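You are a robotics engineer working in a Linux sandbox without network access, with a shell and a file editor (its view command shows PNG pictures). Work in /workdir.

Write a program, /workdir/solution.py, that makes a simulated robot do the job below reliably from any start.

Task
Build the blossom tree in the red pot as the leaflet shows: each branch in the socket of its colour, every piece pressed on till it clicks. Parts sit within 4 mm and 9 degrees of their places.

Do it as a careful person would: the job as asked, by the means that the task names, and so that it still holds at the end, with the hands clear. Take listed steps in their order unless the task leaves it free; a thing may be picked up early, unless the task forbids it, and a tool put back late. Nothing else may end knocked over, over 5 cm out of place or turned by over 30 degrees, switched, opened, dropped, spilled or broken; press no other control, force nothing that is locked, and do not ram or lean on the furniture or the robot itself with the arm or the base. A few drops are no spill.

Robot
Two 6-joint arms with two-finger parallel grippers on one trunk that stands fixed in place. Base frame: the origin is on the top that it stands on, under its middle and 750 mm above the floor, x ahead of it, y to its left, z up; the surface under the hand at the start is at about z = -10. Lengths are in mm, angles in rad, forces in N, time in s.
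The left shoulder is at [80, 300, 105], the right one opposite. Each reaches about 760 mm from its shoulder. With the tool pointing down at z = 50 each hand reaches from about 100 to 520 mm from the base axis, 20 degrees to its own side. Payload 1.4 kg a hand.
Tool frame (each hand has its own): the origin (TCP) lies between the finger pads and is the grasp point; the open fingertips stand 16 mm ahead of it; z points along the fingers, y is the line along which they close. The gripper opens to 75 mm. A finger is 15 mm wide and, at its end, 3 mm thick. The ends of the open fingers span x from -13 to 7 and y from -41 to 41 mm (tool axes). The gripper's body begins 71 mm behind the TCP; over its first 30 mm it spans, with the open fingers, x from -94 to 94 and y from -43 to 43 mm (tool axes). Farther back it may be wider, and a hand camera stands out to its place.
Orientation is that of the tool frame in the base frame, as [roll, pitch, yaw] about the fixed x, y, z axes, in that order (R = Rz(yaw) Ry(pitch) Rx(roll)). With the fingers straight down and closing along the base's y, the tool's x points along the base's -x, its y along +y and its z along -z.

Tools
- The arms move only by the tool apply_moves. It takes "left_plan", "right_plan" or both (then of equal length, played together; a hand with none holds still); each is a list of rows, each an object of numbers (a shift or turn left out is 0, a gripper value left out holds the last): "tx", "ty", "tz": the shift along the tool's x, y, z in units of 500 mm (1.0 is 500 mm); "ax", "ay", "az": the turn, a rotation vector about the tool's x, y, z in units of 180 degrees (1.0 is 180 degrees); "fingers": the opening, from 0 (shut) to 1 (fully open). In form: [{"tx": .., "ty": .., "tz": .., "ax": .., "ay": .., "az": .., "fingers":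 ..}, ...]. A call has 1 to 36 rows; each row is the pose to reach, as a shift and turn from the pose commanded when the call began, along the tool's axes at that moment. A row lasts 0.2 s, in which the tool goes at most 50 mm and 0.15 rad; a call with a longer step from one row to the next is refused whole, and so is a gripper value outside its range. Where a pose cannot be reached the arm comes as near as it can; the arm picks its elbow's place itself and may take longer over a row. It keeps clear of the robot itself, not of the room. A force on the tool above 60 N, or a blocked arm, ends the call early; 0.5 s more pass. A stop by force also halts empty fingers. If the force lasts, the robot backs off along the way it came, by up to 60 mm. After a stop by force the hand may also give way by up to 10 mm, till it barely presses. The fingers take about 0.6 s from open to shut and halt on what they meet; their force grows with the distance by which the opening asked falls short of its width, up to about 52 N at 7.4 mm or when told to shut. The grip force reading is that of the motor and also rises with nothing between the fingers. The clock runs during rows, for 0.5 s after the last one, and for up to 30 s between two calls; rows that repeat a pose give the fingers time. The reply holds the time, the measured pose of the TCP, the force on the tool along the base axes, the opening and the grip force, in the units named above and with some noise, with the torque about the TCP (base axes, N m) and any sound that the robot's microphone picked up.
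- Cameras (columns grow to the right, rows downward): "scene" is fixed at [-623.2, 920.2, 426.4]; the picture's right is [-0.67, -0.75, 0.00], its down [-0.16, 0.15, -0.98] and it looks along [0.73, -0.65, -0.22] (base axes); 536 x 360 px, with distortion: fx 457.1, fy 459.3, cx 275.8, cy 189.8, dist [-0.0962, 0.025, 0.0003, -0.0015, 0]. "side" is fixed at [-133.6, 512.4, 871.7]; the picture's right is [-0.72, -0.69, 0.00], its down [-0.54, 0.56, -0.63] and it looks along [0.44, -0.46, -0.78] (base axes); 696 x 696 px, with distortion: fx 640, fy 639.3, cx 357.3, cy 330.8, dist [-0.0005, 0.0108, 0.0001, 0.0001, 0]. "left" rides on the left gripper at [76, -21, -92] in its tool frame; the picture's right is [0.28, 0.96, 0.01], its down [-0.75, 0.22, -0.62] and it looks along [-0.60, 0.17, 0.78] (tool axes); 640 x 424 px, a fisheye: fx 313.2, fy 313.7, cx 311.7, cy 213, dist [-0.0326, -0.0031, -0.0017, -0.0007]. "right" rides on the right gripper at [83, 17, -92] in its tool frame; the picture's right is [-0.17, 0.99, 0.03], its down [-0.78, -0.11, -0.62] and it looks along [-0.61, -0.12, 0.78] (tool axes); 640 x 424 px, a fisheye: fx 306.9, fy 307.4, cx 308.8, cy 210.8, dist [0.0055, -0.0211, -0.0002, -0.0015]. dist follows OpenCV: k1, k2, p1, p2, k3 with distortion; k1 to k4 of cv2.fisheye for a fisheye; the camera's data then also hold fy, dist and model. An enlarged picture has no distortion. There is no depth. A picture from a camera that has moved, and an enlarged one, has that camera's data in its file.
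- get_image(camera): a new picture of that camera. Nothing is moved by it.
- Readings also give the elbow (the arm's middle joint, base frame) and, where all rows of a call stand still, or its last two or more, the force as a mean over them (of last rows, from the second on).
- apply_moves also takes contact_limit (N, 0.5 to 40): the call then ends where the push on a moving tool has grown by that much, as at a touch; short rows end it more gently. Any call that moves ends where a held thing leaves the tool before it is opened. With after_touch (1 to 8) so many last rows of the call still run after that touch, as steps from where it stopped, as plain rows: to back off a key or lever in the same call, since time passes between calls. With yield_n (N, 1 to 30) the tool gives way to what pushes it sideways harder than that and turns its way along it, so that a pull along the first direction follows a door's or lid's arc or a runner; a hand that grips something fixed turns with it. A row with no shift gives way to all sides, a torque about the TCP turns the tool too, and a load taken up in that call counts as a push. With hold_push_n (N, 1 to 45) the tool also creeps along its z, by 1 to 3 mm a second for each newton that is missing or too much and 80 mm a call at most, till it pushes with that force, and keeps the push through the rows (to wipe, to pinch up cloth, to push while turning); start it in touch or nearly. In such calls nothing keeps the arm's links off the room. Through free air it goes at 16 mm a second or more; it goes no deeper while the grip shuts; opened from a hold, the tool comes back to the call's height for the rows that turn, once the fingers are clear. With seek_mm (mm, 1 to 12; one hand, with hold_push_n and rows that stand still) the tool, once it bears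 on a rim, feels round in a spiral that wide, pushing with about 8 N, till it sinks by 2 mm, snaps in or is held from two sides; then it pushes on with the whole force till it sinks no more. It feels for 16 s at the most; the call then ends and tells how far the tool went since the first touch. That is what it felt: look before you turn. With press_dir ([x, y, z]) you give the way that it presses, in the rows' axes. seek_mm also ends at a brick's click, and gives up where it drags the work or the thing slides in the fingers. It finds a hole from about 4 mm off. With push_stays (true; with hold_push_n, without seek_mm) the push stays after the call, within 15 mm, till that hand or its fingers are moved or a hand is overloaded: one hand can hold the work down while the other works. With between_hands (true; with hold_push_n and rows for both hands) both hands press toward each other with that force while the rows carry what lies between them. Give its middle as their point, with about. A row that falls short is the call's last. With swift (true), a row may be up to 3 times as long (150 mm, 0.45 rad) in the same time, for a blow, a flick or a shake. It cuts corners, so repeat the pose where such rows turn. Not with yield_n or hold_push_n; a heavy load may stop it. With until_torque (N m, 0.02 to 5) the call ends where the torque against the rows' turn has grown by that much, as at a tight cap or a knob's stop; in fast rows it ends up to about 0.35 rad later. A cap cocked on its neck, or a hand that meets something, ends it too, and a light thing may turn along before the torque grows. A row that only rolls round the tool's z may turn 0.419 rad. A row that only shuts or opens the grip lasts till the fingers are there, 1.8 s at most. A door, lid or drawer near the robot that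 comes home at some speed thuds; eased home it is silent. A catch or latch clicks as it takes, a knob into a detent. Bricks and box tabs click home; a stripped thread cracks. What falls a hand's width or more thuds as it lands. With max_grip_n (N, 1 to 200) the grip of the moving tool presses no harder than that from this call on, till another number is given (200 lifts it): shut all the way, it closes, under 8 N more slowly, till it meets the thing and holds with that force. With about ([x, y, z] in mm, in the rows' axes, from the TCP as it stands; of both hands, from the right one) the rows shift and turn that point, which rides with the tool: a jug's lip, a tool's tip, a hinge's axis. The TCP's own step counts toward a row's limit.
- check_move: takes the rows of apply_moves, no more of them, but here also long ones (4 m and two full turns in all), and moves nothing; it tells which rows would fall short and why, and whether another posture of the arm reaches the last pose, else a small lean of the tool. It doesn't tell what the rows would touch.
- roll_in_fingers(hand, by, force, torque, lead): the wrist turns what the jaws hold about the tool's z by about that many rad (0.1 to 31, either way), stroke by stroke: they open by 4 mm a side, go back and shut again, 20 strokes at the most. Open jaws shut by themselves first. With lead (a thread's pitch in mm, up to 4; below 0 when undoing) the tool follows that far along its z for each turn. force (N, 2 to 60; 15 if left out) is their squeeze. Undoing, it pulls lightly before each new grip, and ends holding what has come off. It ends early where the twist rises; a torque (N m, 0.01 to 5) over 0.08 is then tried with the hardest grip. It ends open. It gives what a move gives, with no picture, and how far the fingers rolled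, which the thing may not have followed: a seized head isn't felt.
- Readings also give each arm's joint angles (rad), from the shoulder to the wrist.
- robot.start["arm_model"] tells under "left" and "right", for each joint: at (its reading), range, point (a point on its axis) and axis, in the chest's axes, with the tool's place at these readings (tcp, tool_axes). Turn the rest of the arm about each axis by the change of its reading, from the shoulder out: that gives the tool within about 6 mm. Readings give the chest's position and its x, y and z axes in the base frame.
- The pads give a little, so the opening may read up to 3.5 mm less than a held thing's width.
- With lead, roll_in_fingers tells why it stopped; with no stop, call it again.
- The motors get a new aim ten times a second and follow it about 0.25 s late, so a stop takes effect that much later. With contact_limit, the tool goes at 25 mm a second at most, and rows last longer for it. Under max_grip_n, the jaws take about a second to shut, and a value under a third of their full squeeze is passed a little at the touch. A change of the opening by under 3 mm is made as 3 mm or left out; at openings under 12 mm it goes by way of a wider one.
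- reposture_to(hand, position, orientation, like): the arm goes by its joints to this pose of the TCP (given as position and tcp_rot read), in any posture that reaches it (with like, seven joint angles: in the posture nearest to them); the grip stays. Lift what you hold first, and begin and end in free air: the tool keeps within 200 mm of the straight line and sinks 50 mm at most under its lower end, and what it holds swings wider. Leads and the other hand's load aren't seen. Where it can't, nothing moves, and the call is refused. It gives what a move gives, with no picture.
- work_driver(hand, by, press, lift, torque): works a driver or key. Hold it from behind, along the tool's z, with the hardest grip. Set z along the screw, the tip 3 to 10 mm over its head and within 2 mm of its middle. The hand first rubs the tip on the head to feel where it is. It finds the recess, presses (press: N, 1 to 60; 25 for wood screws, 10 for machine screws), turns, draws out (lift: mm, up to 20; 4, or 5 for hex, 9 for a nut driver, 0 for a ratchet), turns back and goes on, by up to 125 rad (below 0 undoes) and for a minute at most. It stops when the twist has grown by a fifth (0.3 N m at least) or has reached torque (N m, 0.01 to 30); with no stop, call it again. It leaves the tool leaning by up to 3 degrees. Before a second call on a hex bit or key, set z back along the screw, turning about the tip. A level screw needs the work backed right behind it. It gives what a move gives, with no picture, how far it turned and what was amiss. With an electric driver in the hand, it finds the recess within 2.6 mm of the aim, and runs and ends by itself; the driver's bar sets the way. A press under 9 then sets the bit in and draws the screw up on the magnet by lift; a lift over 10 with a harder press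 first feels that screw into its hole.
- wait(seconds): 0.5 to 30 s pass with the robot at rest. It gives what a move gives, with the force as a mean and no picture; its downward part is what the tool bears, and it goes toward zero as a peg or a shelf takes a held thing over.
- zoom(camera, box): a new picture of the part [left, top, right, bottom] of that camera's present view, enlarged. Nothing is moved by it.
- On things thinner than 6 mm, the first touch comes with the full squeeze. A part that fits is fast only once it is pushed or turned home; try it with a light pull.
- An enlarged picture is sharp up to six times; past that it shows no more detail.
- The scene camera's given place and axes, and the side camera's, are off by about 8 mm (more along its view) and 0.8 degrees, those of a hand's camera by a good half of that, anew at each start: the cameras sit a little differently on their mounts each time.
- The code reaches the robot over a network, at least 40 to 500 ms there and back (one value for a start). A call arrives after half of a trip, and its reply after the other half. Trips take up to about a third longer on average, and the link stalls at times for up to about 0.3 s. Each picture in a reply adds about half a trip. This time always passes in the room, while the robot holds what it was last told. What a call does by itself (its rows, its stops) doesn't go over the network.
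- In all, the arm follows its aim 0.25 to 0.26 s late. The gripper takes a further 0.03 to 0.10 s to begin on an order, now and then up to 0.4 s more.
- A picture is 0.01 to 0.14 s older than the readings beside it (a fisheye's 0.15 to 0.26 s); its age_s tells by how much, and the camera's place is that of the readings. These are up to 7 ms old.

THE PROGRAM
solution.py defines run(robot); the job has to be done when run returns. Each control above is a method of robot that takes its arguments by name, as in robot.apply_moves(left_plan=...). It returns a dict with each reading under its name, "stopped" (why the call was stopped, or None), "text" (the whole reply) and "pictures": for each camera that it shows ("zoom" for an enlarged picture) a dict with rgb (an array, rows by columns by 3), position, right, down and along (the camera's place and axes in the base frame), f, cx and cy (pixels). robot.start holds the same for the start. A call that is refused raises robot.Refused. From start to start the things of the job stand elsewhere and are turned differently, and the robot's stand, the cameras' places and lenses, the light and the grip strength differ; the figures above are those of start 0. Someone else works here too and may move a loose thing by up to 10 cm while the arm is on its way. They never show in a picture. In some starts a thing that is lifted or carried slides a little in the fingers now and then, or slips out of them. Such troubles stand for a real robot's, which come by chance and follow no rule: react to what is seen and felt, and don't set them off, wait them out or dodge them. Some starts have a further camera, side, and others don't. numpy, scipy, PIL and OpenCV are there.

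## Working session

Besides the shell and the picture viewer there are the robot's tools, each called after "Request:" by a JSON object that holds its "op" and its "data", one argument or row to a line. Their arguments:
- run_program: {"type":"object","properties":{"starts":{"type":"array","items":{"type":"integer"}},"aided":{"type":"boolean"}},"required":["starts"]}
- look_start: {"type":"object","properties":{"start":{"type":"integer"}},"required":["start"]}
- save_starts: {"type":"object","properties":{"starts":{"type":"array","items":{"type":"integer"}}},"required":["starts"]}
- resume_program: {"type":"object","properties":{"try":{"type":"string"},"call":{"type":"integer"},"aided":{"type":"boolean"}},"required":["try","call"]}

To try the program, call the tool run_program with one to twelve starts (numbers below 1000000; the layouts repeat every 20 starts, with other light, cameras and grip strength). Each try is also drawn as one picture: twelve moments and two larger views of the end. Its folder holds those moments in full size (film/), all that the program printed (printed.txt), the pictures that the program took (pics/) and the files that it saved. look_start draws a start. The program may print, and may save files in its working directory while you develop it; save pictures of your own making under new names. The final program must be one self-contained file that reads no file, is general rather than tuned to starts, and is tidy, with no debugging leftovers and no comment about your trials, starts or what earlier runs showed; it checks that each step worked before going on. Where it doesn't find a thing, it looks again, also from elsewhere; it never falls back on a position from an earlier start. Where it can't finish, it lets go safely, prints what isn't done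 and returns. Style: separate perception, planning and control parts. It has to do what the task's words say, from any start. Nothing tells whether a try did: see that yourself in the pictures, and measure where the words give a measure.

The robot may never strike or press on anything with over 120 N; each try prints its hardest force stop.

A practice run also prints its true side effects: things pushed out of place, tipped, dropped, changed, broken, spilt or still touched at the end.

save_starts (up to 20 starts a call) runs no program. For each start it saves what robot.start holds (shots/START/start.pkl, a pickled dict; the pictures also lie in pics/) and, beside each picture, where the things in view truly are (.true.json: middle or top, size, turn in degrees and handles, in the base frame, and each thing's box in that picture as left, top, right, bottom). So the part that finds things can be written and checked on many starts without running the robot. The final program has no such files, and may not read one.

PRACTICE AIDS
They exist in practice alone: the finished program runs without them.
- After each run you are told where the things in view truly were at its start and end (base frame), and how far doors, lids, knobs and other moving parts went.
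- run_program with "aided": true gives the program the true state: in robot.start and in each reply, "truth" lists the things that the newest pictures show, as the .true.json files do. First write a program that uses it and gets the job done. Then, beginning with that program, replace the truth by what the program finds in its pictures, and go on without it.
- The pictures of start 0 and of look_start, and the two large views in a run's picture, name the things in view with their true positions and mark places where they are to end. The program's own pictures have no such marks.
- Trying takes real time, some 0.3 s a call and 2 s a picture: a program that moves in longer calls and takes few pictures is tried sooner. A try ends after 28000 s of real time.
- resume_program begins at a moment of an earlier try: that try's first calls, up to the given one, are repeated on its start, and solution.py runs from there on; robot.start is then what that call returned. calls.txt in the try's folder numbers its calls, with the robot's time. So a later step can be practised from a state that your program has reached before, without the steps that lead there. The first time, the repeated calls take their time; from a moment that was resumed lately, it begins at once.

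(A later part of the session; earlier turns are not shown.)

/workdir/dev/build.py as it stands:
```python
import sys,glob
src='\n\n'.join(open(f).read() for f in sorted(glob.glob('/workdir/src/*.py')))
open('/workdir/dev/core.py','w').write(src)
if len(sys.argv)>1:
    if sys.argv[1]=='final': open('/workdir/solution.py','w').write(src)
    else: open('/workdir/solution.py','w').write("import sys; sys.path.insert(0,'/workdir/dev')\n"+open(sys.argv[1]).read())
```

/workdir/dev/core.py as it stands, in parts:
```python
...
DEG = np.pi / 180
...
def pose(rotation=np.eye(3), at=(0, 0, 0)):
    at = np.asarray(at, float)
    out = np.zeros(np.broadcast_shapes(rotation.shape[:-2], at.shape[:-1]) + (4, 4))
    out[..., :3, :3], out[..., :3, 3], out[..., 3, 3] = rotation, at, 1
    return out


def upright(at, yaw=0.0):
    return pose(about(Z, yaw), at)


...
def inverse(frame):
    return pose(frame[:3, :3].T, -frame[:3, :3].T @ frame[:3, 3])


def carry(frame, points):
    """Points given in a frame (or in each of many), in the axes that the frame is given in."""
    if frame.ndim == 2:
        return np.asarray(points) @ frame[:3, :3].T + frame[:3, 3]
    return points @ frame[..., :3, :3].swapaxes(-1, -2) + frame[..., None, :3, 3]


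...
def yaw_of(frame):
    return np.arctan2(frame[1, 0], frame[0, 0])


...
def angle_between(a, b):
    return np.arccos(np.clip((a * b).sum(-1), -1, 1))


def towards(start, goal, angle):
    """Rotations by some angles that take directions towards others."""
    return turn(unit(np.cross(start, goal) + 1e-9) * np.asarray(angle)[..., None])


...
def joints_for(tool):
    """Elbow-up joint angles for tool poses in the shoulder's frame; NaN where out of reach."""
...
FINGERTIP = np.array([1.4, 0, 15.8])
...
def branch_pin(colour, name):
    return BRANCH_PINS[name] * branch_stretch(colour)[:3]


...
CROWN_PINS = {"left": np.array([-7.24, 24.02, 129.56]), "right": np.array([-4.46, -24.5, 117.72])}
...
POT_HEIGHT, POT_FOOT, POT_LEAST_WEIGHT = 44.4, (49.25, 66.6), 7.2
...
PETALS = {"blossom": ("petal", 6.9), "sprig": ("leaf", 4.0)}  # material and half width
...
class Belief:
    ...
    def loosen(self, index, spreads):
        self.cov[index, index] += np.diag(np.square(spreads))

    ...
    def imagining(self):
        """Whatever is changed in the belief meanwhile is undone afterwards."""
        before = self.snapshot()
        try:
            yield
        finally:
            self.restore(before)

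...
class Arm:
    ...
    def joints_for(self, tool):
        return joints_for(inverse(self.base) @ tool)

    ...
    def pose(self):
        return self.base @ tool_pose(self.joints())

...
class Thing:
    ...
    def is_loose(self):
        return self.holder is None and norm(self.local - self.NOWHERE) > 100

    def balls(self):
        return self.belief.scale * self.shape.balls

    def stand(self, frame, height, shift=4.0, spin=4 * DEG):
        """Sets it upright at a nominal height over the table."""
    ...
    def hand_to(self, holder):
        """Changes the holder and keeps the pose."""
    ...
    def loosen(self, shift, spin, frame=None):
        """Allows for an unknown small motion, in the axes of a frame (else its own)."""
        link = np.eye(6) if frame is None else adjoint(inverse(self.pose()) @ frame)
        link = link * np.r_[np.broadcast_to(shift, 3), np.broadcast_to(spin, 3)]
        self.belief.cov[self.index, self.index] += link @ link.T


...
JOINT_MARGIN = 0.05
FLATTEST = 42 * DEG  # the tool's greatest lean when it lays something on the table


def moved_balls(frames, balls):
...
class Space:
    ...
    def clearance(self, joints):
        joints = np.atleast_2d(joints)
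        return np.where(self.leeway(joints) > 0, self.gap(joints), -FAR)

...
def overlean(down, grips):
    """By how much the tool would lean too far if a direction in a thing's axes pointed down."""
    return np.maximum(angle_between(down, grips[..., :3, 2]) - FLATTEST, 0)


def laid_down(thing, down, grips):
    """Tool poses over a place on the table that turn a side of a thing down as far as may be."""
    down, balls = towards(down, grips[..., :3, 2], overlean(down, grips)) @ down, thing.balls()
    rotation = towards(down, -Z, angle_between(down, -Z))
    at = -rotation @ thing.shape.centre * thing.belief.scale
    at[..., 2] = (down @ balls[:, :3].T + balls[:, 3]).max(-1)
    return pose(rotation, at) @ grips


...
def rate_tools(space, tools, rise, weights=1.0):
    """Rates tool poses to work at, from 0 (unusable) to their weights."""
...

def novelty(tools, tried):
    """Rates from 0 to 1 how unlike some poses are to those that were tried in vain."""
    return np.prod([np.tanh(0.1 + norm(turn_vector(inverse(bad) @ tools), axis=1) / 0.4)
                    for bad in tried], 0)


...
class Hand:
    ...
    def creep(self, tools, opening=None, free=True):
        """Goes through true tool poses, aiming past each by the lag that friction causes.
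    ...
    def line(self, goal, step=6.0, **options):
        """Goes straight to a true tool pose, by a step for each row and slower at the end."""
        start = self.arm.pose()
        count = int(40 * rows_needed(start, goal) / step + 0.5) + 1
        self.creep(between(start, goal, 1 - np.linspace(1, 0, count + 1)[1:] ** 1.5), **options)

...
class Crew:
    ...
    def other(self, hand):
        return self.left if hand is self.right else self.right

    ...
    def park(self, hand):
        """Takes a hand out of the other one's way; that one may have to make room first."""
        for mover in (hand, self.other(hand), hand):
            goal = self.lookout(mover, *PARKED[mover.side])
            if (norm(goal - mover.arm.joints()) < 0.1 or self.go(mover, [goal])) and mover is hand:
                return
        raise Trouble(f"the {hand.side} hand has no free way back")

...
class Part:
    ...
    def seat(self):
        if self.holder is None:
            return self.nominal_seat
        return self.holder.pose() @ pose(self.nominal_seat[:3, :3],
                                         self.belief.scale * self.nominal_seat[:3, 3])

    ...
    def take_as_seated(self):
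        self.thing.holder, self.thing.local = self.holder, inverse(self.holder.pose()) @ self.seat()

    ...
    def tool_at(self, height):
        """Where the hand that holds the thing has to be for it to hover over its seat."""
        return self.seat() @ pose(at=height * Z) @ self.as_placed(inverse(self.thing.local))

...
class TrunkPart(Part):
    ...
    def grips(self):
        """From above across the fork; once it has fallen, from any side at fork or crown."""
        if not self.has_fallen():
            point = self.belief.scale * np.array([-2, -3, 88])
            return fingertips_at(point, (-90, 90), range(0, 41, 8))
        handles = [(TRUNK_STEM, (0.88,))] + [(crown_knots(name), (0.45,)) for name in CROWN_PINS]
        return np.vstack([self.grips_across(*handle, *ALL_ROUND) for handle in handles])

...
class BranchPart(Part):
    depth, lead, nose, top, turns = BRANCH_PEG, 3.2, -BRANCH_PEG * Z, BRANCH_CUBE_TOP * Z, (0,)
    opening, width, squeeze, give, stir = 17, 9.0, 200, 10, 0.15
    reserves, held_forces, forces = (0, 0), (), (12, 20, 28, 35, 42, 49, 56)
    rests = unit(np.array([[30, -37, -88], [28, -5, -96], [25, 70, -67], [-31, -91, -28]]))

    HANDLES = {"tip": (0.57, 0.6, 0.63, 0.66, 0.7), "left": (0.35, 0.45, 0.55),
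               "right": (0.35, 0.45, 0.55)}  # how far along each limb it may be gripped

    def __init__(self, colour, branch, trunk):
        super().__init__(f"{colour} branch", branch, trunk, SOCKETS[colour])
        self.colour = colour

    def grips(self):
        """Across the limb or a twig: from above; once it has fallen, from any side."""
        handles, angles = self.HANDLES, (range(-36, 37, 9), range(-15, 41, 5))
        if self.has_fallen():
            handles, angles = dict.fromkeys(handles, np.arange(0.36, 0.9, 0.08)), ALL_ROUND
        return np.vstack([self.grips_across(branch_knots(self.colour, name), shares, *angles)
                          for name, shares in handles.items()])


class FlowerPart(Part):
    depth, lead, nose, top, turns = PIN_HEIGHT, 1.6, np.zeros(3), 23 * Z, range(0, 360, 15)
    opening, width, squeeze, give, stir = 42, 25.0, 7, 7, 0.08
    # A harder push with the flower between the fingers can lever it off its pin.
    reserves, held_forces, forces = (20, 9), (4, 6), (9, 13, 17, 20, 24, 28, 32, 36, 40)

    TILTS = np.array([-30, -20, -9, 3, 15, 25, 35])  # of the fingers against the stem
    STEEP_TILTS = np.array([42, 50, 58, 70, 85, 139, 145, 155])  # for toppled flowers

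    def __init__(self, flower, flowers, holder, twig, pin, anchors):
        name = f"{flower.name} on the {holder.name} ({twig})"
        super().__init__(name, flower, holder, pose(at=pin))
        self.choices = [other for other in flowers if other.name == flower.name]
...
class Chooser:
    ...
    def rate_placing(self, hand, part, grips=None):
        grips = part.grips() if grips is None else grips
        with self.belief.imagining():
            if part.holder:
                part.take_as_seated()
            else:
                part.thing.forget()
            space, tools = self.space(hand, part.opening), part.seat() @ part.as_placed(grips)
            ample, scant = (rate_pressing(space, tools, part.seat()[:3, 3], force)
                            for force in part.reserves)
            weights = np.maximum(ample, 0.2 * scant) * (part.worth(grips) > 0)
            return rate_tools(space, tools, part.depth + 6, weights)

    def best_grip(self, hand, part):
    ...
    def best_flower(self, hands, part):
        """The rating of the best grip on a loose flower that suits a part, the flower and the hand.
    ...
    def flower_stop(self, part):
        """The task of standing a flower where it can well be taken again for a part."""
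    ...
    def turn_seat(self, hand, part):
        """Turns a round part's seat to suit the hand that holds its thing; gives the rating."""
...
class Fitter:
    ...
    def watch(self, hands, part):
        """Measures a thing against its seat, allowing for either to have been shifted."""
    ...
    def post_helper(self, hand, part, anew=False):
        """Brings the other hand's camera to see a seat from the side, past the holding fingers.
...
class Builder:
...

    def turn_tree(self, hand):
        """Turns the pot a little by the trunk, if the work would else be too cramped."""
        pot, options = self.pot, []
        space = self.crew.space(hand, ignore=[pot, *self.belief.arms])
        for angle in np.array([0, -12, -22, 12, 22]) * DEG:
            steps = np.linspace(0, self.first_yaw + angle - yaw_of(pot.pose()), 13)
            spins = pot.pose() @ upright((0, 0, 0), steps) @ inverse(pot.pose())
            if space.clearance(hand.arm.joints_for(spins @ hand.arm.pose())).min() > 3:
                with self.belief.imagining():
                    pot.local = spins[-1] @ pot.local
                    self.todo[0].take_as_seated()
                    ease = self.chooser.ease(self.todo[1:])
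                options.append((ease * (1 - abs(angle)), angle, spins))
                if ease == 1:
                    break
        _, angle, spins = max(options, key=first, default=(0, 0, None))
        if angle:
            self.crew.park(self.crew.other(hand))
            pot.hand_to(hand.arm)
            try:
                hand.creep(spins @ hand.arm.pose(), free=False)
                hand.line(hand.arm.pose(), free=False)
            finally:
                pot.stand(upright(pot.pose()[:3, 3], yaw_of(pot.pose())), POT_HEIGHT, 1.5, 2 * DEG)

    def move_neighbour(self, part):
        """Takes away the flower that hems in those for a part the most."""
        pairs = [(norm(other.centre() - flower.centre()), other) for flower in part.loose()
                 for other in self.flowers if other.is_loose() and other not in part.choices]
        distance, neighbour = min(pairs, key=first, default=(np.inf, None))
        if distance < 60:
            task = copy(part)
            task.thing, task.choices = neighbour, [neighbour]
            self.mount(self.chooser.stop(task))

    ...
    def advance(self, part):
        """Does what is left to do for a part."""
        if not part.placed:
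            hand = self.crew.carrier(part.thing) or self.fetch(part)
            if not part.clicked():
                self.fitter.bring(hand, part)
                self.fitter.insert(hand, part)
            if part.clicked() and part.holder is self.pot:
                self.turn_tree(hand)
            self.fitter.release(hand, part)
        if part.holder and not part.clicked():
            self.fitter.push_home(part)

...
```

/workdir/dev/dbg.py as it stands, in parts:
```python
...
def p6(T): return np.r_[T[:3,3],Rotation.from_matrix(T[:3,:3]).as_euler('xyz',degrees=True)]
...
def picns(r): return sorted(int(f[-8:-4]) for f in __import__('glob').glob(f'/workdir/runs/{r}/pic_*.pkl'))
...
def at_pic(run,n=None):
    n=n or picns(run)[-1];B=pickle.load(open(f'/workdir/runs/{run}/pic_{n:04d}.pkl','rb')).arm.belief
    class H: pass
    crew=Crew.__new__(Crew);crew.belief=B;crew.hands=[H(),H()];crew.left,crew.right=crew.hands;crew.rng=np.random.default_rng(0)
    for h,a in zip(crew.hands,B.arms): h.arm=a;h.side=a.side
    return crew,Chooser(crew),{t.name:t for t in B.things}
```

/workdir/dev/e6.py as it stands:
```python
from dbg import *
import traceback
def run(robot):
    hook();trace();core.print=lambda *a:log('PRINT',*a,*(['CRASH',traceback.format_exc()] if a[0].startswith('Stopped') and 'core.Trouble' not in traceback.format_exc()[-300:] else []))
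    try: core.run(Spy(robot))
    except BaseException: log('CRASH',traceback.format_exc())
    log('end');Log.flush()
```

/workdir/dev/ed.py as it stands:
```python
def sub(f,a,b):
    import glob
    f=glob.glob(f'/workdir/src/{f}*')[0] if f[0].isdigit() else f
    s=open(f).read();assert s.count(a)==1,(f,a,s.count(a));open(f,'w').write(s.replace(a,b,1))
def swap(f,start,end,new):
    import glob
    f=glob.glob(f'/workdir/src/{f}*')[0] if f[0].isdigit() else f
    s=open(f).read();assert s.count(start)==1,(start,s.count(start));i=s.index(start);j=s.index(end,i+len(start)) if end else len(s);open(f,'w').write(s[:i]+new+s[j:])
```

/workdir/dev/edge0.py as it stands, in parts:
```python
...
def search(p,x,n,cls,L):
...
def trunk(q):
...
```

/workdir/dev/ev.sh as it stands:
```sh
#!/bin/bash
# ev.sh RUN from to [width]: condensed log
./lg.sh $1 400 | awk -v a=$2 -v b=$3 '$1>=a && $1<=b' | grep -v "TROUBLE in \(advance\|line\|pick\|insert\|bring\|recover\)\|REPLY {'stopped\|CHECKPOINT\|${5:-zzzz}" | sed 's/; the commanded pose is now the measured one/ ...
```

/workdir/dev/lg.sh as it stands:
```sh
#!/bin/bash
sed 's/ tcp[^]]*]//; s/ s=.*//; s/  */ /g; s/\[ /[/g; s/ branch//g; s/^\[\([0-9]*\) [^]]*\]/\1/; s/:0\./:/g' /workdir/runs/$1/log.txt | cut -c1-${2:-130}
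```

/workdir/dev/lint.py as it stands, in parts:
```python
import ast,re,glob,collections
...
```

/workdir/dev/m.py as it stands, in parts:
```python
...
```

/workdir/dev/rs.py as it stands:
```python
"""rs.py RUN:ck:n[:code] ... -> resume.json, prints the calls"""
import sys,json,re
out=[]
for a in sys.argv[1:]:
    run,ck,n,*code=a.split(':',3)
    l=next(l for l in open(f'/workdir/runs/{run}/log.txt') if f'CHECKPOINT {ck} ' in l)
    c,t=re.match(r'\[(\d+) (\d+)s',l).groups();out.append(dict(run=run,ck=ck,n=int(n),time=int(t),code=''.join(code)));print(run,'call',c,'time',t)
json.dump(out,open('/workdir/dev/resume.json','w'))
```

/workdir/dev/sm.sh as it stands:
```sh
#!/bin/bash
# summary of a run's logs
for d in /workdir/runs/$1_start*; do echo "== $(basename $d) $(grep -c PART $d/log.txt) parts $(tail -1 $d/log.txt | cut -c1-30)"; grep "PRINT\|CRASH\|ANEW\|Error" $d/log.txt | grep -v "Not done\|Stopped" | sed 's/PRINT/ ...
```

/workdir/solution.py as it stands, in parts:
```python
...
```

Request:
{"op": "resume_program", "data": {
  "try": "054_start4115",
  "call": 119
}}

```text
start 4115: the program ran to its end; ended at 644 s after 172 calls; force stops 0; side effects: the hand isn't clear of bt trunk; picture: runs/055_start4115/film.png
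truly, at the start (base frame, mm): tree trunk middle [379.0, 181.0, 81.0], turned -82.0 degrees; red banded branch middle [211.0, 441.0, 39.0], turned -54.0 degrees; blue banded branch middle [320.0, 323.0, 39.0], turned 73.0 degrees; white banded branch middle [300.0, 461.0, 39.0], turned -130.0 degrees; green banded branch middle [229.0, 317.0, 38.0], turned 146.0 degrees; yellow blossom middle [419.0, -145.0, 20.0], turned -84.0 degrees; yellow blossom middle [410.0, -100.0, 20.0], turned -90.0 degrees; yellow blossom middle [420.0, -195.0, 20.0], turned -79.0 degrees; yellow blossom middle [367.0, -152.0, 20.0], turned -78.0 degrees; green leaf sprig middle [316.0, -318.0, 20.0], turned -97.0 degrees; yellow blossom middle [299.0, -156.0, 20.0], turned -84.0 degrees; yellow blossom middle [348.0, -205.0, 20.0], turned -66.0 degrees; green leaf sprig middle [374.0, -306.0, 20.0], turned -66.0 degrees; yellow blossom middle [301.0, -230.0, 20.0], turned -86.0 degrees; yellow blossom middle [431.0, -258.0, 20.0], turned -86.0 degrees; green leaf sprig middle [324.0, -272.0, 20.0], turned -78.0 degrees
truly, at the end (base frame, mm): tree trunk middle [256.0, 164.0, 101.0], turned -95.0 degrees; red banded branch middle [209.0, 98.0, 99.0], turned -96.0 degrees; blue banded branch middle [225.0, 234.0, 109.0], turned -95.0 degrees; white banded branch middle [300.0, 112.0, 124.0], turned -96.0 degrees; green banded branch middle [305.0, 205.0, 134.0], turned -95.0 degrees; yellow blossom middle [419.0, -145.0, 20.0], turned -84.0 degrees; yellow blossom middle [410.0, -100.0, 20.0], turned -90.0 degrees; yellow blossom middle [420.0, -195.0, 20.0], turned -79.0 degrees; yellow blossom middle [367.0, -152.0, 20.0], turned -78.0 degrees; green leaf sprig middle [316.0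, -318.0, 20.0], turned -97.0 degrees; yellow blossom middle [299.0, -156.0, 20.0], turned -84.0 degrees; yellow blossom middle [348.0, -205.0, 20.0], turned -66.0 degrees; green leaf sprig middle [374.0, -306.0, 20.0], turned -66.0 degrees; yellow blossom middle [301.0, -230.0, 20.0], turned -86.0 degrees; yellow blossom middle [431.0, -258.0, 20.0], turned -86.0 degrees; green leaf sprig middle [324.0, -272.0, 20.0], turned -78.0 degrees
```

Request:
{"op": "resume_program", "data": {
  "try": "054_start6112",
  "call": 311
}}

```text
start 6112: the program ran to its end; ended at 1119 s after 124 calls; force stops 0; side effects: none; picture: runs/056_start6112/film.png
truly, at the start (base frame, mm): tree trunk middle [385.0, 192.0, 74.0], turned -81.0 degrees; red banded branch middle [211.0, 447.0, 31.0], turned -53.0 degrees; blue banded branch middle [324.0, 332.0, 31.0], turned 74.0 degrees; white banded branch middle [302.0, 469.0, 31.0], turned -129.0 degrees; green banded branch middle [231.0, 324.0, 30.0], turned 147.0 degrees; yellow blossom middle [433.0, -140.0, 11.0], turned -94.0 degrees; yellow blossom middle [389.0, -192.0, 11.0], turned -84.0 degrees; yellow blossom middle [321.0, -203.0, 11.0], turned -76.0 degrees; yellow blossom middle [419.0, -75.0, 11.0], turned -93.0 degrees; green leaf sprig middle [382.0, -236.0, 11.0], turned -86.0 degrees; yellow blossom middle [310.0, -155.0, 11.0], turned -81.0 degrees; yellow blossom middle [325.0, -317.0, 11.0], turned -84.0 degrees; green leaf sprig middle [319.0, -266.0, 11.0], turned -68.0 degrees; yellow blossom middle [375.0, -143.0, 11.0], turned -82.0 degrees; yellow blossom middle [433.0, -260.0, 11.0], turned -88.0 degrees; green leaf sprig middle [401.0, -301.0, 11.0], turned -76.0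 degrees
truly, at the end (base frame, mm): tree trunk middle [260.0, 138.0, 95.0], turned -94.0 degrees; red banded branch middle [213.0, 70.0, 93.0], turned -95.0 degrees; blue banded branch middle [227.0, 210.0, 103.0], turned -95.0 degrees; white banded branch middle [302.0, 469.0, 31.0], turned -129.0 degrees; green banded branch middle [309.0, 182.0, 128.0], turned -94.0 degrees; yellow blossom middle [433.0, -140.0, 11.0], turned -94.0 degrees; yellow blossom middle [389.0, -192.0, 11.0], turned -84.0 degrees; yellow blossom middle [321.0, -203.0, 11.0], turned -76.0 degrees; yellow blossom middle [419.0, -75.0, 11.0], turned -93.0 degrees; green leaf sprig middle [382.0, -236.0, 11.0], turned -86.0 degrees; yellow blossom middle [310.0, -155.0, 11.0], turned -81.0 degrees; yellow blossom middle [325.0, -317.0, 11.0], turned -84.0 degrees; green leaf sprig middle [319.0, -266.0, 11.0], turned -68.0 degrees; yellow blossom middle [375.0, -143.0, 11.0], turned -82.0 degrees; yellow blossom middle [433.0, -260.0, 11.0], turned -88.0 degrees; green leaf sprig middle [401.0, -301.0, 11.0], turned -76.0 degrees
```

```bash
cd /workdir/dev; cat > bp.py <<'E'
import re,glob,sys,numpy as np
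num=lambda s:np.array([float(x) for x in re.findall(r'-?\d+\.?\d*',s)])
for r in sys.argv[1:]:
  for d in sorted(glob.glob(f'/workdir/runs/{r}_start*')):
    part=0;cur=None;out=[]
    for l in open(d+'/log.txt'):
        if re.search(r'\] +PART ',l): part=int(l.split('PART')[1].split()[0])
        if not 0<=part<=4: continue
        if re.search(r'\] +press ',l): cur=[];out.append(cur)
        elif re.search(r'\] +push ',l) and cur is not None: cur.append(num(l.split('tip')[1].split(']')[0]))
    print(d.split('_start')[1].rjust(6),' | '.join(f'{len(c)-1} z'+','.join(f'{-t[2]:.0f}' for t in c[:-1])+f' ({c[-1][0]:.0f},{c[-1][1]:.0f})' for c in out if c))
E
python3 bp.py 055 056; python3 bp.py 054 | grep "4115\|6112"; bash sm.sh 055;  bash sm.sh 056
```

```text
  4115 5 z2,4,7,8,10 (-0,-1) | 5 z2,3,7,8,10 (0,-0) | 4 z2,4,7,8 (-1,-0) | 5 z2,2,6,7,9 (-0,0)
  6112 4 z2,4,8,9 (0,-0) | 5 z2,4,7,9,11 (0,-0) | 4 z2,3,6,9 (-0,0)
  4115 1 z3 (0,-0) | 4 z2,5,8,10 (6,1) | 5 z2,3,7,8,10 (3,-3) | 4 z2,3,8,9 (6,2) | 5 z1,2,6,8,10 (6,-6)
  6112 1 z-0 (1,0) | 1 z0 (1,1) | 1 z0 (0,-0) | 1 z0 (1,-0) | 1 z-0 (-1,-0) | 1 z2 (-0,0) | 4 z3,6,9,11 (5,0) | 5 z3,4,7,9,11 (3,-4) | 4 z2,3,6,10 (3,2) | 5 z2,3,5,10,12 (7,-5)
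== 055_start4115 4 parts [172 644s 502] end
== 056_start6112 3 parts [124 1119s 678] end
```

```bash
cd /workdir/dev; sed -n '/    def find_tree/,/    def find_fallen/p' ../src/60_job.py | head -40; sed -n '/    def park/,/    def let_go/p' ../src/60_job.py | head -40; sed -n '/    def stand/,/^$/p;/    def hand_to/,/^$/p' ../src/30_perception.py
```

```text
    def find_tree(self, pot, hand):
        """Looks whether the pot, with all that is on it, is still in place; else searches it."""
        belief = self.belief
        tree = [thing for thing in belief.things if thing.root() is pot]
        self.crew.park(self.crew.other(hand))
        pot.loosen([8, 8, 0], [0, 0, 6 * DEG])
        for stride in (0.0, 0.5):
            picture = self.fresh_view(hand, pot.point(40 * Z), 270, (190, 300), 25.0, stride)
            shares = observe(belief, picture, tree)
            if sum(shares.values()) > 0.55 * len(tree):
                return
        self.find_upright(hand, pot, "bark" if tree[1:] else "dark",
                          self.overlook(hand, LOOKOUTS[hand.side][:2]), POT_HEIGHT,
                          yaws=POT_YAWS, cell=3.0)

    def spot(self, hand, aside, enough):
        """The kinds and the heads' places of likely flowers that a hand sees, the best first."""
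        self.crew.park(self.crew.other(hand))
        pictures = self.overlook(hand, np.add(LOOKOUTS[hand.side], aside))
        spots, space = [], self.crew.space(hand)
        for score, kind, head in spot_flowers(self.belief, pictures, FLOWER_AREAS[hand.side]):
            score *= 0.8 ** sum(norm(place - head) < 20 for place in self.missed_at)
            if score > enough and space.room(head[None] + 6 * Z) > 1:
                spots.append((score, kind, head))
        return [spot[1:] for spot in sorted(spots, key=first, reverse=True)]

    def find_flowers(self, flowers):
        """Looks for loose flowers afresh; gives those that it finds astray from the pegs.

        Those that it does not find stay out of the way.
        """
        belief, crew, missing, strays = self.belief, self.crew, list(flowers), []
        for hand in crew.hands:
            crew.park(hand)
        for flower in flowers:
            flower.forget()
        for look in ((crew.right, 0, 0.42), (crew.left, 0, 0.45),
                     (crew.right, -12, 0.2), (crew.left, 12, 0.2)):
            for kind, head in self.spot(*look) if missing else ():
                flower = next((flower for flower in missing if flower.name == kind), None)
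    def park(self, hand):
        """Takes a hand out of the other one's way; that one may have to make room first."""
        for mover in (hand, self.other(hand), hand):
            goal = self.lookout(mover, *PARKED[mover.side])
            if (norm(goal - mover.arm.joints()) < 0.1 or self.go(mover, [goal])) and mover is hand:
                return
        raise Trouble(f"the {hand.side} hand has no free way back")

    def reach(self, hand, tool, gap=12.0, opening=None):
        if not self.go(hand, [hand.arm.joints_for(tool)], gap, opening):
            raise Trouble(f"the {hand.side} hand has no free way")

    def let_go(self, hand):
    def stand(self, frame, height, shift=4.0, spin=4 * DEG):
        """Sets it upright at a nominal height over the table."""
        belief, up, self.turn_known = self.belief, self.index.start + 2, False
        frame = raised(frame, belief.table + belief.scale * height - frame[2, 3])
        self.put(None, frame, [shift, shift, 0.5, 0.3 * DEG, 0.3 * DEG, spin])
        link = np.eye(len(belief.cov))
        link[up, belief.table_index], link[up, belief.scale_index] = 1, height
        belief.cov = link @ belief.cov @ link.T

    def hand_to(self, holder):
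        """Changes the holder and keeps the pose."""
        frame, motion = self.pose(), self.motion()
        self.holder, self.local = holder, frame
        if holder is not None:
            self.local, motion = inverse(holder.pose()) @ frame, motion - holder.motion()
        link = np.eye(len(self.belief.cov))
        link[self.index] = adjoint(inverse(frame)) @ motion
        self.belief.cov = link @ self.belief.cov @ link.T
```

```bash
cd /workdir/dev; python3 - <<'E'
from ed import *
swap('80','    def turn_tree(self, hand):','    def move_neighbour','''    def spins_to(self, angle):
        """The steps of a turn about the pot's axis that ends at an angle from its first yaw."""
        frame = self.pot.pose()
        steps = np.linspace(0, self.first_yaw + angle - yaw_of(frame), 13)
        return frame @ upright((0, 0, 0), steps) @ inverse(frame)

    def choose_turn(self, hand, trunk):
        """By how much to turn the pot, if the work would else be too cramped."""
        pot, options = self.pot, [(0.0, 0.0)]
        space = self.crew.space(hand, ignore=[pot, *self.belief.arms])
        for angle in np.array([0, -12, -22, 12, 22]) * DEG:
            spins = self.spins_to(angle)
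            if space.clearance(hand.arm.joints_for(spins @ hand.arm.pose())).min() > 3:
                with self.belief.imagining():
                    pot.local = spins[-1] @ pot.local
                    trunk.take_as_seated()
                    ease = self.chooser.ease(self.todo[1:])
                options.append((ease * (1 - abs(angle)), angle))
                if ease == 1:
                    break
        return max(options, key=first)[1]

    def turn_tree(self, hand, trunk):
        """Turns the pot by the trunk; in several goes where it lags behind the hand."""
        pot, helper, angle = self.pot, self.crew.other(hand), self.choose_turn(hand, trunk)
        for past in np.sign(angle) * np.array([2, 4, 6]) * DEG:
            if np.sign(angle) * (self.first_yaw + angle - yaw_of(pot.pose())) < 1.5 * DEG:
                break
            self.crew.park(helper)
            tools = self.spins_to(angle + past) @ hand.arm.pose()
            pot.hand_to(hand.arm)
            try:
                hand.creep(tools, free=False)
                hand.line(hand.arm.pose(), free=False)
            finally:
                pot.stand(upright(pot.pose()[:3, 3], yaw_of(pot.pose())), POT_HEIGHT, 2.0)
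            self.fitter.post_helper(hand, trunk)
            trunk.thing.loosen(0.5, 2 * DEG)
            self.fitter.watch([hand, helper], trunk)

''')
sub('80','self.turn_tree(hand)\n','self.turn_tree(hand, part)\n')
sub('70','17, 9.0, 200, 10, 0.15','17, 9.0, 200, 10, 0.05')
sub('70','42, 25.0, 7, 7, 0.08','42, 25.0, 7, 7, 0.05')
sub('70','(20, 9), (4, 6), (9,','(20, 9), (4,), (9,')
sub('70','# A harder push with the flower between the fingers can lever it off its pin.','# Under a harder push, a held flower can slide between the fingers or be levered off its pin.')
sub('40','''    down, balls = towards(down, grips[..., :3, 2], overlean(down, grips)) @ down, thing.balls()
    rotation = towards(down, -Z, angle_between(down, -Z))
    at = -rotation @ thing.shape.centre * thing.belief.scale
    at[..., 2] = (down @ balls[:, :3].T + balls[:, 3]).max(-1)
''','''    down, balls = towards(down, grips[..., :3, 2], overlean(down, grips)) @ down, thing.balls()
    rotation = towards(down, -Z, angle_between(down, -Z))
    at = -rotation @ thing.shape.centre * thing.belief.scale
    fingertips = (down * carry(grips, FINGERTIP[None])[..., 0, :]).sum(-1)
    at[..., 2] = np.maximum((down @ balls[:, :3].T + balls[:, 3]).max(-1), fingertips + LAYING_GAP)
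''')
sub('40','''lays something on the table
''','''lays something on the table
LAYING_GAP = 5.0  # how near the fingertips then come to it at the most
''')
sub('70','''            return rate_tools(space, tools, part.depth + 6, weights)
''','''            if isinstance(part, FlowerPart) and not part.holder:
                weights *= np.maximum(overlean(-Z, grips) < 10 * DEG, rate_regrips(space, tools))
            return rate_tools(space, tools, part.depth + 6, weights)
''')
sub('40','''def novelty(tools, tried):''','''def rate_regrips(space, tools):
    """Rates how well what topples as it is let go can be taken again from straight above."""
    tips, ahead = carry(tools, FINGERTIP[None])[:, 0], tools[:, :3, 2]
    plumb = pose(towards(ahead, -Z, angle_between(ahead, -Z)), tips + 5 * Z) @ pose(at=-tips)
    return rate_tools(space, plumb @ tools, 10)


def novelty(tools, tried):''')
E
python3 build.py; python3 lint.py; cat > q.py <<'E'
from dbg import *
# deep-held flower
crew,ch,T=at_pic('054_start8103',max(k for k in picns('054_start8103') if k<=517));B=crew.belief
f=next(t for t in B.things if t.holder is crew.right.arm);print('local',p6(f.local),'tip',carry(inverse(f.local),FINGERTIP))
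p=FlowerPart(f,[t for t in B.things if t.name in PETALS],T['blue branch'],'tip',branch_pin('blue','tip'),[])
t=time.time();s=ch.flower_stop(p);print(s and (s.seat()[:3,3],ch.turn_seat(crew.right,s),p6(s.tool_at(0)@f.local)),time.time()-t)
# cramped
crew,ch,T=at_pic('054_start5107',765);B=crew.belief
f=next(t for t in B.things if t.name in PETALS and t.is_loose());print(p6(f.pose()))
p=FlowerPart(f,[f],T['trunk'],'left',CROWN_PINS['left'],[])
t=time.time();s=ch.flower_stop(p);print(s and (s.seat()[:3,3],ch.best_flower(crew.hands,s)[0]),time.time()-t)
E
python3 q.py
```

```text
unused []
local [  -4.28   -0.27    5.12 -129.79  -13.98  100.86] tip [  1.79  -4.51 -11.08]
(array([420.  , -40.  ,  -5.28]), np.float64(0.057998770920727305), array([418.68, -41.8 ,  11.46,   9.15,   2.95, 105.24])) 39.72758936882019
[ 292.78 -124.29    0.92   50.41   29.1    99.82]
(array([240. , 340. ,  -3.4]), np.float64(0.00013135543817695955)) 8.301978349685669
```

```bash
cd /workdir/dev; sed -i 's/^LAYING_GAP = 5.0/LAYING_GAP = 6.0/' ../src/40_planning.py; python3 rs.py "054_start5107:18:1" "054_start3102:0:2" "054_start997:0:1"; python3 build.py e7.py
```

```text
054_start5107 call 707 time 1547
054_start3102 call 80 time 188
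054_start997 call 81 time 189
```

```bash
cd /workdir/dev; python3 rs.py "054_start5107:18:1" "054_start3102:0:2"
```

```text
054_start5107 call 707 time 1547
054_start3102 call 80 time 188
```

Request:
{"op": "resume_program", "data": {
  "try": "054_start5107",
  "call": 707
}}

```text
start 5107: the program ran to its end; ended at 1853 s after 121 calls; force stops 0; side effects: none; picture: runs/057_start5107/film.png
truly, at the start (base frame, mm): tree trunk middle [417.0, 42.0, 88.0], turned -101.0 degrees; red banded branch middle [338.0, 340.0, 42.0], turned -73.0 degrees; blue banded branch middle [409.0, 192.0, 42.0], turned 54.0 degrees; white banded branch middle [436.0, 329.0, 42.0], turned -149.0 degrees; green banded branch middle [315.0, 218.0, 42.0], turned 127.0 degrees; yellow blossom middle [235.0, -190.0, 22.0], turned -100.0 degrees; yellow blossom middle [213.0, -370.0, 22.0], turned -113.0 degrees; yellow blossom middle [271.0, -266.0, 22.0], turned -108.0 degrees; yellow blossom middle [347.0, -266.0, 22.0], turned -88.0 degrees; green leaf sprig middle [285.0, -215.0, 22.0], turned -93.0 degrees; yellow blossom middle [219.0, -265.0, 22.0], turned -96.0 degrees; yellow blossom middle [345.0, -326.0, 22.0], turned -93.0 degrees; green leaf sprig middle [258.0, -443.0, 22.0], turned -104.0 degrees; yellow blossom middle [341.0, -215.0, 22.0], turned -116.0 degrees; yellow blossom middle [198.0, -315.0, 22.0], turned -92.0 degrees; green leaf sprig middle [308.0, -375.0, 22.0], turned -98.0 degrees
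truly, at the end (base frame, mm): tree trunk middle [278.0, 38.0, 110.0], turned -102.0 degrees; red banded branch middle [219.0, -25.0, 108.0], turned -103.0 degrees; blue banded branch middle [254.0, 118.0, 118.0], turned -102.0 degrees; white banded branch middle [319.0, -23.0, 135.0], turned -103.0 degrees; green banded branch middle [337.0, 76.0, 145.0], turned -102.0 degrees; yellow blossom middle [242.0, 169.0, 150.0], turned -11.0 degrees; yellow blossom middle [376.0, 100.0, 177.0], turned -40.0 degrees; yellow blossom middle [342.0, -7.0, 173.0], turned -126.0 degrees; yellow blossom middle [271.0, 65.0, 196.0], turned -167.0 degrees; green leaf sprig middle [353.0, 52.0, 171.0], turned -80.0 degrees; yellow blossom middle [323.0, 101.0, 184.0], turned -113.0 degrees; yellow blossom middle [183.0, -68.0, 140.0], turned -94.0 degrees; green leaf sprig middle [282.0, 126.0, 144.0], turned -40.0 degrees; yellow blossom middle [240.0, -44.0, 146.0], turned -94.0 degrees; yellow blossom middle [264.0, 14.0, 184.0], turned 40.0 degrees; green leaf sprig middle [196.0, -8.0, 134.0], turned -95.0 degrees
```

Request:
{"op": "resume_program", "data": {
  "try": "054_start3102",
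  "call": 80
}}

```text
start 3102: the program ran to its end; ended at 425 s after 78 calls; force stops 0; side effects: none; picture: runs/058_start3102/film.png
truly, at the start (base frame, mm): tree trunk middle [390.0, 158.0, 73.0], turned -84.0 degrees; red banded branch middle [236.0, 427.0, 33.0], turned -56.0 degrees; blue banded branch middle [335.0, 304.0, 33.0], turned 71.0 degrees; white banded branch middle [322.0, 442.0, 33.0], turned -132.0 degrees; green banded branch middle [248.0, 302.0, 33.0], turned 144.0 degrees; yellow blossom middle [360.0, -236.0, 15.0], turned -92.0 degrees; yellow blossom middle [293.0, -287.0, 15.0], turned -82.0 degrees; yellow blossom middle [352.0, -168.0, 15.0], turned -71.0 degrees; yellow blossom middle [414.0, -216.0, 15.0], turned -100.0 degrees; green leaf sprig middle [378.0, -325.0, 15.0], turned -85.0 degrees; yellow blossom middle [302.0, -179.0, 15.0], turned -83.0 degrees; yellow blossom middle [304.0, -232.0, 15.0], turned -77.0 degrees; green leaf sprig middle [288.0, -129.0, 15.0], turned -77.0 degrees; yellow blossom middle [413.0, -169.0, 15.0], turned -91.0 degrees; yellow blossom middle [414.0, -296.0, 15.0], turned -73.0 degrees; green leaf sprig middle [300.0, -352.0, 15.0], turned -74.0 degrees
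truly, at the end (base frame, mm): tree trunk middle [272.0, 157.0, 93.0], turned -82.0 degrees; red banded branch middle [236.0, 427.0, 33.0], turned -56.0 degrees; blue banded branch middle [227.0, 217.0, 100.0], turned -82.0 degrees; white banded branch middle [322.0, 442.0, 33.0], turned -132.0 degrees; green banded branch middle [248.0, 302.0, 33.0], turned 144.0 degrees; yellow blossom middle [360.0, -236.0, 15.0], turned -92.0 degrees; yellow blossom middle [293.0, -287.0, 15.0], turned -82.0 degrees; yellow blossom middle [352.0, -168.0, 15.0], turned -71.0 degrees; yellow blossom middle [414.0, -216.0, 15.0], turned -100.0 degrees; green leaf sprig middle [378.0, -325.0, 15.0], turned -85.0 degrees; yellow blossom middle [302.0, -179.0, 15.0], turned -83.0 degrees; yellow blossom middle [304.0, -232.0, 15.0], turned -77.0 degrees; green leaf sprig middle [288.0, -129.0, 15.0], turned -77.0 degrees; yellow blossom middle [413.0, -169.0, 15.0], turned -91.0 degrees; yellow blossom middle [414.0, -296.0, 15.0], turned -73.0 degrees; green leaf sprig middle [300.0, -352.0, 15.0], turned -74.0 degrees
```

```bash
cd /workdir/dev; bash ev.sh 057_start5107 0 200 110 "see \|path\|line\|turn_seat\|push\|press\|feel\|watch\|bring\|insert\|grip \|locate\|best_flower None" | head -24;  bash ev.sh 058_start3102 24 50 110 "path\|turn_seat\|push\|press\|feel\|bring\|insert\|locate" | head -30; cat > q.py <<'E'
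from dbg import *
for n in picns('058_start3102'):
    if 25<n<50: print(n,p6(at_pic('058_start3102',n)[2]['pot'].pose()))
E
python3 q.py
```

```text
0 start
0 RESUME {'run': '054_start5107', 'ck': '18', 'n': 1, 'time': 1547, 'code': ''}
0 PART 18 bl trunk (left)
0 best_flower left 1.2e-07 [314. -218. 19.]
0 RELAY [160. 420. -3.6 0. 0. 0. ] [-0. -0. -1.]
0 best_flower left 1.2e-07 [314. -218. 19.]
11 pick DONE False local[-9.4 1. 1.4 11.2 37.8 18.6]
24 TROUBLE in release the bl did not stay as it was put
24 PRINT bl trunk (left): the bl did not stay as it was put
80 find_flowers 1/1
82 best_flower left 0.11 [145. 430. 7.]
90 pick DONE False local[12. 0.4 21. -142.2 -19.6 113.5]
107 release DONE off[-0.2 -0.2 1.3 -0.5 0. -0.6] False local[-7.6 25.2 138.6 -0.5 0. 59.4]
117 REPLY {'heard': 'snap'}
121 end
25 line e[0.1 0.5 0. ] l F[0 0 1] op13.9 g56 off[-0.2 0. 0.7 -0.3 -0.1 -0.2]
28 see 27 left trunk:86 pot:98 
28 see 28 right trunk:86 pot:93 
28 watch off[0.3 0.4 0.2 0.3 -0.2 0.2]
31 line e[0.1 0.2 0. ] l F[0 -1 2] op13.9 g56 off[0.3 0.4 0.2 0.3 -0.2 0.2]
34 see 33 left trunk:87 pot:99 
34 see 34 right trunk:84 pot:75 
34 watch off[0.3 0.2 0.2 0.3 -0.1 0.2]
34 turn_tree [246.79 159.07 38.99 -0.21 0.02 10.29]
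35 grip l F[0 0 0] op30.9 g0 off[0. 0. 0. -0. 0. 0.]
36 line e[-1.4 0.2 -0.7] l F[-2 0 -1] op30.9 g0 off[0. 0. 0. -0. 0. 0.]
38 see 37 left trunk:84 pot:97 
38 see 38 right trunk:83 pot:77 
38 watch off[0.3 0.2 0.1 0.2 -0.1 0.4]
38 release DONE off[0.3 0.2 0.1 0.2 -0.1 0.4] True local[0.3 0.2 0.1 0.2 -0.1 0.4]
38 PART 1 blue
42 see True [307. 351. 16. -0. 1. -82.] lean 1
43 line e[0.3 0.5 0.7] l F[-1 -1 1] op16.9 g0 
44 see True [307. 351. 16. -0. 1. -82.] lean 1
45 line e[-0.1 0. 0.2] l F[0 0 1] op16.9 g0 
46 grip l F[0 1 0] op8.3 g56 
47 line e[-1.1 -0. -0.3] l F[0 -1 -1] op8.3 g56 
48 see True [305. 351. 40. 2. 1. -80.] lean 2
48 pick DONE False local[-49.3 -1. 35.6 -178.6 15.1 -1.9]
27 [247.22 157.26  38.51   0.     0.    11.76]
28 [247.22 157.26  38.51   0.     0.    11.76]
33 [246.98 159.06  38.59   0.     0.    10.01]
34 [246.98 159.06  38.59   0.     0.    10.01]
37 [246.79 159.07  38.99  -0.21   0.02  10.29]
38 [246.79 159.07  38.99  -0.21   0.02  10.29]
42 [246.74 159.08  39.    -0.22   0.02  10.28]
44 [246.74 159.07  38.97  -0.23   0.02  10.28]
48 [246.74 159.08  38.99  -0.23   0.02  10.28]
```

```bash
cd /workdir/dev; python3 build.py e6.py; python3 lint.py; rm -rf src_059; cp -r ../src src_059
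```

```text
unused []
```

Request:
{"op": "run_program", "data": {
  "starts": [1200,2201,3203,4204,5207,6208,7209,8213,9214,10216,11217,12219]
}}

```text
start 1200: the simulator could not run this start; take another

start 2201: the program ran to its end; ended at 587 s after 218 calls; force stops 0; side effects: none; picture: runs/059_start2201/film.png
truly, at the start (base frame, mm): tree trunk middle [419.0, 71.0, 82.0], turned -96.0 degrees; red banded branch middle [317.0, 362.0, 39.0], turned -68.0 degrees; blue banded branch middle [397.0, 221.0, 39.0], turned 59.0 degrees; white banded branch middle [411.0, 360.0, 39.0], turned -144.0 degrees; green banded branch middle [304.0, 238.0, 39.0], turned 132.0 degrees; yellow blossom middle [358.0, -258.0, 20.0], turned -97.0 degrees; yellow blossom middle [234.0, -361.0, 20.0], turned -104.0 degrees; yellow blossom middle [234.0, -314.0, 20.0], turned -82.0 degrees; yellow blossom middle [302.0, -423.0, 20.0], turned -78.0 degrees; green leaf sprig middle [345.0, -387.0, 20.0], turned -104.0 degrees; yellow blossom middle [300.0, -309.0, 20.0], turned -108.0 degrees; yellow blossom middle [250.0, -420.0, 20.0], turned -96.0 degrees; green leaf sprig middle [262.0, -236.0, 20.0], turned -106.0 degrees; yellow blossom middle [383.0, -212.0, 20.0], turned -82.0 degrees; yellow blossom middle [357.0, -321.0, 20.0], turned -111.0 degrees; green leaf sprig middle [309.0, -259.0, 20.0], turned -101.0 degrees
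truly, at the end (base frame, mm): tree trunk middle [281.0, 54.0, 103.0], turned -97.0 degrees; red banded branch middle [231.0, -11.0, 102.0], turned -98.0 degrees; blue banded branch middle [252.0, 128.0, 111.0], turned -97.0 degrees; white banded branch middle [411.0, 360.0, 39.0], turned -144.0 degrees; green banded branch middle [364.0, 113.0, 12.0], turned 135.0 degrees; yellow blossom middle [358.0, -258.0, 20.0], turned -97.0 degrees; yellow blossom middle [234.0, -361.0, 20.0], turned -104.0 degrees; yellow blossom middle [234.0, -314.0, 20.0], turned -82.0 degrees; yellow blossom middle [302.0, -423.0, 20.0], turned -78.0 degrees; green leaf sprig middle [345.0, -387.0, 20.0], turned -104.0 degrees; yellow blossom middle [300.0, -309.0, 20.0], turned -108.0 degrees; yellow blossom middle [250.0, -420.0, 20.0], turned -96.0 degrees; green leaf sprig middle [262.0, -236.0, 20.0], turned -106.0 degrees; yellow blossom middle [383.0, -212.0, 20.0], turned -82.0 degrees; yellow blossom middle [357.0, -321.0, 20.0], turned -111.0 degrees; green leaf sprig middle [309.0, -259.0, 20.0], turned -101.0 degrees

start 3203: the simulator could not run this start; take another

start 4204: the simulator could not run this start; take another

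start 5207: the simulator could not run this start; take another

start 6208: the simulator could not run this start; take another

start 7209: the simulator could not run this start; take another

start 8213: the simulator could not run this start; take another

start 9214: the simulator could not run this start; take another

start 10216: the simulator could not run this start; take another

start 11217: the simulator could not run this start; take another

start 12219: the simulator could not run this start; take another
```

```bash
cd /workdir/dev; free -m | head -2; df -h /workdir /tmp | tail -2; ls -d ../runs/059*; du -sh ../runs/059* | head -12; for d in ../runs/059*; do tail -1 $d/log.txt 2>/dev/null | cut -c1-80; done; pgrep -af python | cut -c1-150; bash sm.sh 059 130 14 2>/dev/null | head -30
```

```text
               total        used        free      shared  buff/cache   available
Mem:            3987         405        3527          13         330        3582
/dev/vda        252G   36G   46G  44% /
/dev/vda        252G   36G   46G  44% /
../runs/059_start10216
../runs/059_start11217
../runs/059_start1200
../runs/059_start12219
../runs/059_start2201
../runs/059_start3203
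../runs/059_start4204
../runs/059_start5207
../runs/059_start6208
../runs/059_start7209
../runs/059_start8213
../runs/059_start9214
193M	../runs/059_start10216
195M	../runs/059_start11217
173M	../runs/059_start1200
229M	../runs/059_start12219
109M	../runs/059_start2201
217M	../runs/059_start3203
175M	../runs/059_start4204
201M	../runs/059_start5207
172M	../runs/059_start6208
191M	../runs/059_start7209
243M	../runs/059_start8213
221M	../runs/059_start9214
[425 1026s 1606]  push [-1. -0. -0.] 0.0 off[ 0.  -0.3  1.3 -0.   0.2  0.8] tip 
[408 923s 1641] line e[0.5 0.3 0.6] l F[ 0 -1  1] op23.8 g7 off[ 0.5  0.3 13.3  
[411 1041s 1607] press r [ 234.   15.  155.  180.   15. -120.] d [-2.6 -2.6 -1.6
[452 1073s 1681] watch off[ 0.1 -0.3 12.1  0.1  0.1  0.8]
[218 587s 1052] end
[477 1076s 1637] turn_seat right 0.60
[398 1025s 1640] line e[ 0.3 -1.1 -0.3] r F[-1 -1 -2] op0.0 g41 off[-0.1  0.   1
[410 1080s 1641] release DONE off[ 0.1 -0.2  1.3  0.  -0.   0.8] clicked=False l
[390 1075s 1680] line e[-0.2 -0.7 -0.4] l F[ 0  0 -1] op22.7 g8 
[394 923s 1606] bring DONE off[-0.9  1.  20.5 -0.3 -0.4  0. ] clicked=False loca
[513 1173s 1594] release DONE off[ 0.  -0.4  1.2  0.3  0.  -0.2] clicked=False l
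[486 1100s 1679] press r [ 195.  160.  158.  179.   35. -111.] d [ -1.   -4.2 -1
== 059_start10216 9 parts [425 1026s 1606]  push [-1. -0
== 059_start11217 9 parts [408 923s 1641] line e[0.5 0.3
== 059_start1200 8 parts [411 1041s 1607] press r [ 234
== 059_start12219 10 parts [452 1073s 1681] watch off[ 0.
== 059_start2201 4 parts [218 587s 1052] end
196 ANEW aim [-0.75  0.22 -0.12  1.35  0.51 -1.31] at [-0.38 -0.03  0.12  1.19 -0.21  0.76]
197  green: stopped in row 7 (left hand): the held thing left the tool; the commanded pose is now the measured one
215  green: there is no way to set the green down anew
217  green: there is no way to set the green down anew
217  green: there is no way to set the green down anew
217  green: there is no way to set the green down anew
217  green: there is no way to set the green down anew
217  green: there is no way to set the green down anew
== 059_start3203 10 parts [477 1076s 1637] turn_seat rig
== 059_start4204 8 parts [398 1025s 1640] line e[ 0.3 -
== 059_start5207 9 parts [410 1080s 1641] release DONE 
== 059_start6208 9 parts [390 1075s 1680] line e[-0.2 -
== 059_start7209 9 parts [394 923s 1606] bring DONE off
== 059_start8213 10 parts [513 1173s 1594] release DONE 
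130 ANEW aim [-0.74  0.16  0.2   1.21  0.02 -0.05] at [-0.74  0.05  0.1   1.14  0.   -0.05]
131  trunk: stopped in row 10 (left hand): the force on the tool passed its limit at 60 N (the readings are from after the stop); 
== 059_start9214 10 parts [486 1100s 1679] press r [ 195
```

```bash
cd /workdir/dev; bash ev.sh 059_start8213 116 150 150 "see \|path\|turn_seat\|locate" | head -36; rm -f ../view/a.png; R=../runs/059_start2201; ls $R/ov_02*.jpg | xargs -n1 basename | tr '\n' ' '; python3 m.py a 3 440 $R/ov_0{213,215}.jpg $(ls $R/film/*.png | tail -1)
```

```text
117 watch off[-0.1 0.3 1.7 0.1 -0.3 0.9]
117 release DONE off[-0.1 0.3 1.7 0.1 -0.3 0.9] False local[-0.1 0.3 1.7 0.1 -0.3 0.9]
119 choose_press 56 left None
121 grip l F[1 0 0] op0.0 g36 off[-0.1 0.3 1.7 0.1 -0.3 0.9]
122 line e[0.8 -1.5 2.1] l F[1 0 0] op0.0 g36 off[-0.1 0.3 1.7 0.1 -0.3 0.9]
123 watch off[-0.2 0.2 1.7 0.1 -0.3 1. ]
124 line e[0.5 -1.4 1.2] l F[1 0 2] op0.0 g37 off[-0.2 0.2 1.7 0.1 -0.3 1. ]
125 line e[0.5 -1. 1.3] l F[2 -2 2] op0.0 g36 off[-0.2 0.2 1.7 0.1 -0.3 1. ]
126 line e[0.3 -1. 1.1] l F[-2 0 0] op0.0 g37 off[-0.2 0.2 1.7 0.1 -0.3 1. ]
127 line e[0.2 -1. 1. ] l F[0 -1 1] op0.0 g36 off[-0.2 0.2 1.7 0.1 -0.3 1. ]
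128 line e[0.5 -0.7 4.2] l F[0 0 4] op0.0 g36 off[-0.2 0.2 1.7 0.1 -0.3 1. ]
128 press l [280. 94. 152. -180. 16. 140.] d [-3.2 4.3 -4.8] (10, 0.15) st [-0. 0.2 0.19 0.11 -0. -0. ]
129 push [-1. -0. 20.] 0.0 off[-0.2 0.2 1.7 0.1 -0.3 1. ] tip [0.4 1. -2.1] [0.6 0.2 -0.1] oth -1.5
130 ANEW aim [-0.74 0.16 0.2 1.21 0.02 -0.05] at [-0.74 0.05 0.1 1.14 0. -0.05]
131 TROUBLE in push_home stopped in row 10 (left hand): the force tool passed its limit at 60 N (the readings are from after the stop)
131 PRINT trunk: stopped in row 10 (left hand): the force tool passed its limit at 60 N (the readings are from after the stop)
132 REPLY {'stops so far': '1, the hardest at 60 N'}
132 line e[1.7 1.7 -1. ] l F[0 0 -2] op0.0 g0 off[-0.2 0.2 1.7 0.1 -0.3 1. ]
133 REPLY {'stops so far': '1, the hardest at 60 N'}
134 REPLY {'stops so far': '1, the hardest at 60 N'}
135 PART 1 blue
136 REPLY {'stops so far': '1, the hardest at 60 N'}
137 REPLY {'stops so far': '1, the hardest at 60 N'}
139 REPLY {'stops so far': '1, the hardest at 60 N'}
139 line e[0.9 -1.3 0.8] l F[0 0 0] op17.1 g0 
141 REPLY {'stops so far': '1, the hardest at 60 N'}
141 line e[1.3 2.3 0.7] l F[0 0 1] op17.1 g0 
142 REPLY {'stops so far': '1, the hardest at 60 N'}
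142 line e[0.7 1.8 -0.4] l F[1 1 0] op17.1 g0 
143 REPLY {'stops so far': '1, the hardest at 60 N'}
143 line e[0.1 1. -0.3] l F[0 0 0] op17.1 g0 
144 REPLY {'stops so far': '1, the hardest at 60 N'}
144 grip l F[1 1 -1] op7.2 g51 
145 REPLY {'stops so far': '1, the hardest at 60 N'}
145 line e[-0.7 -0.2 0.6] l F[2 0 -1] op7.2 g51 
146 pick DONE False local[-54.3 -6.8 43.5 -176.9 20.1 4.4]
ov_0202.jpg ov_0205.jpg ov_0207.jpg ov_0209.jpg ov_0211.jpg ov_0213.jpg ov_0215.jpg ov_0217.jpg 
```

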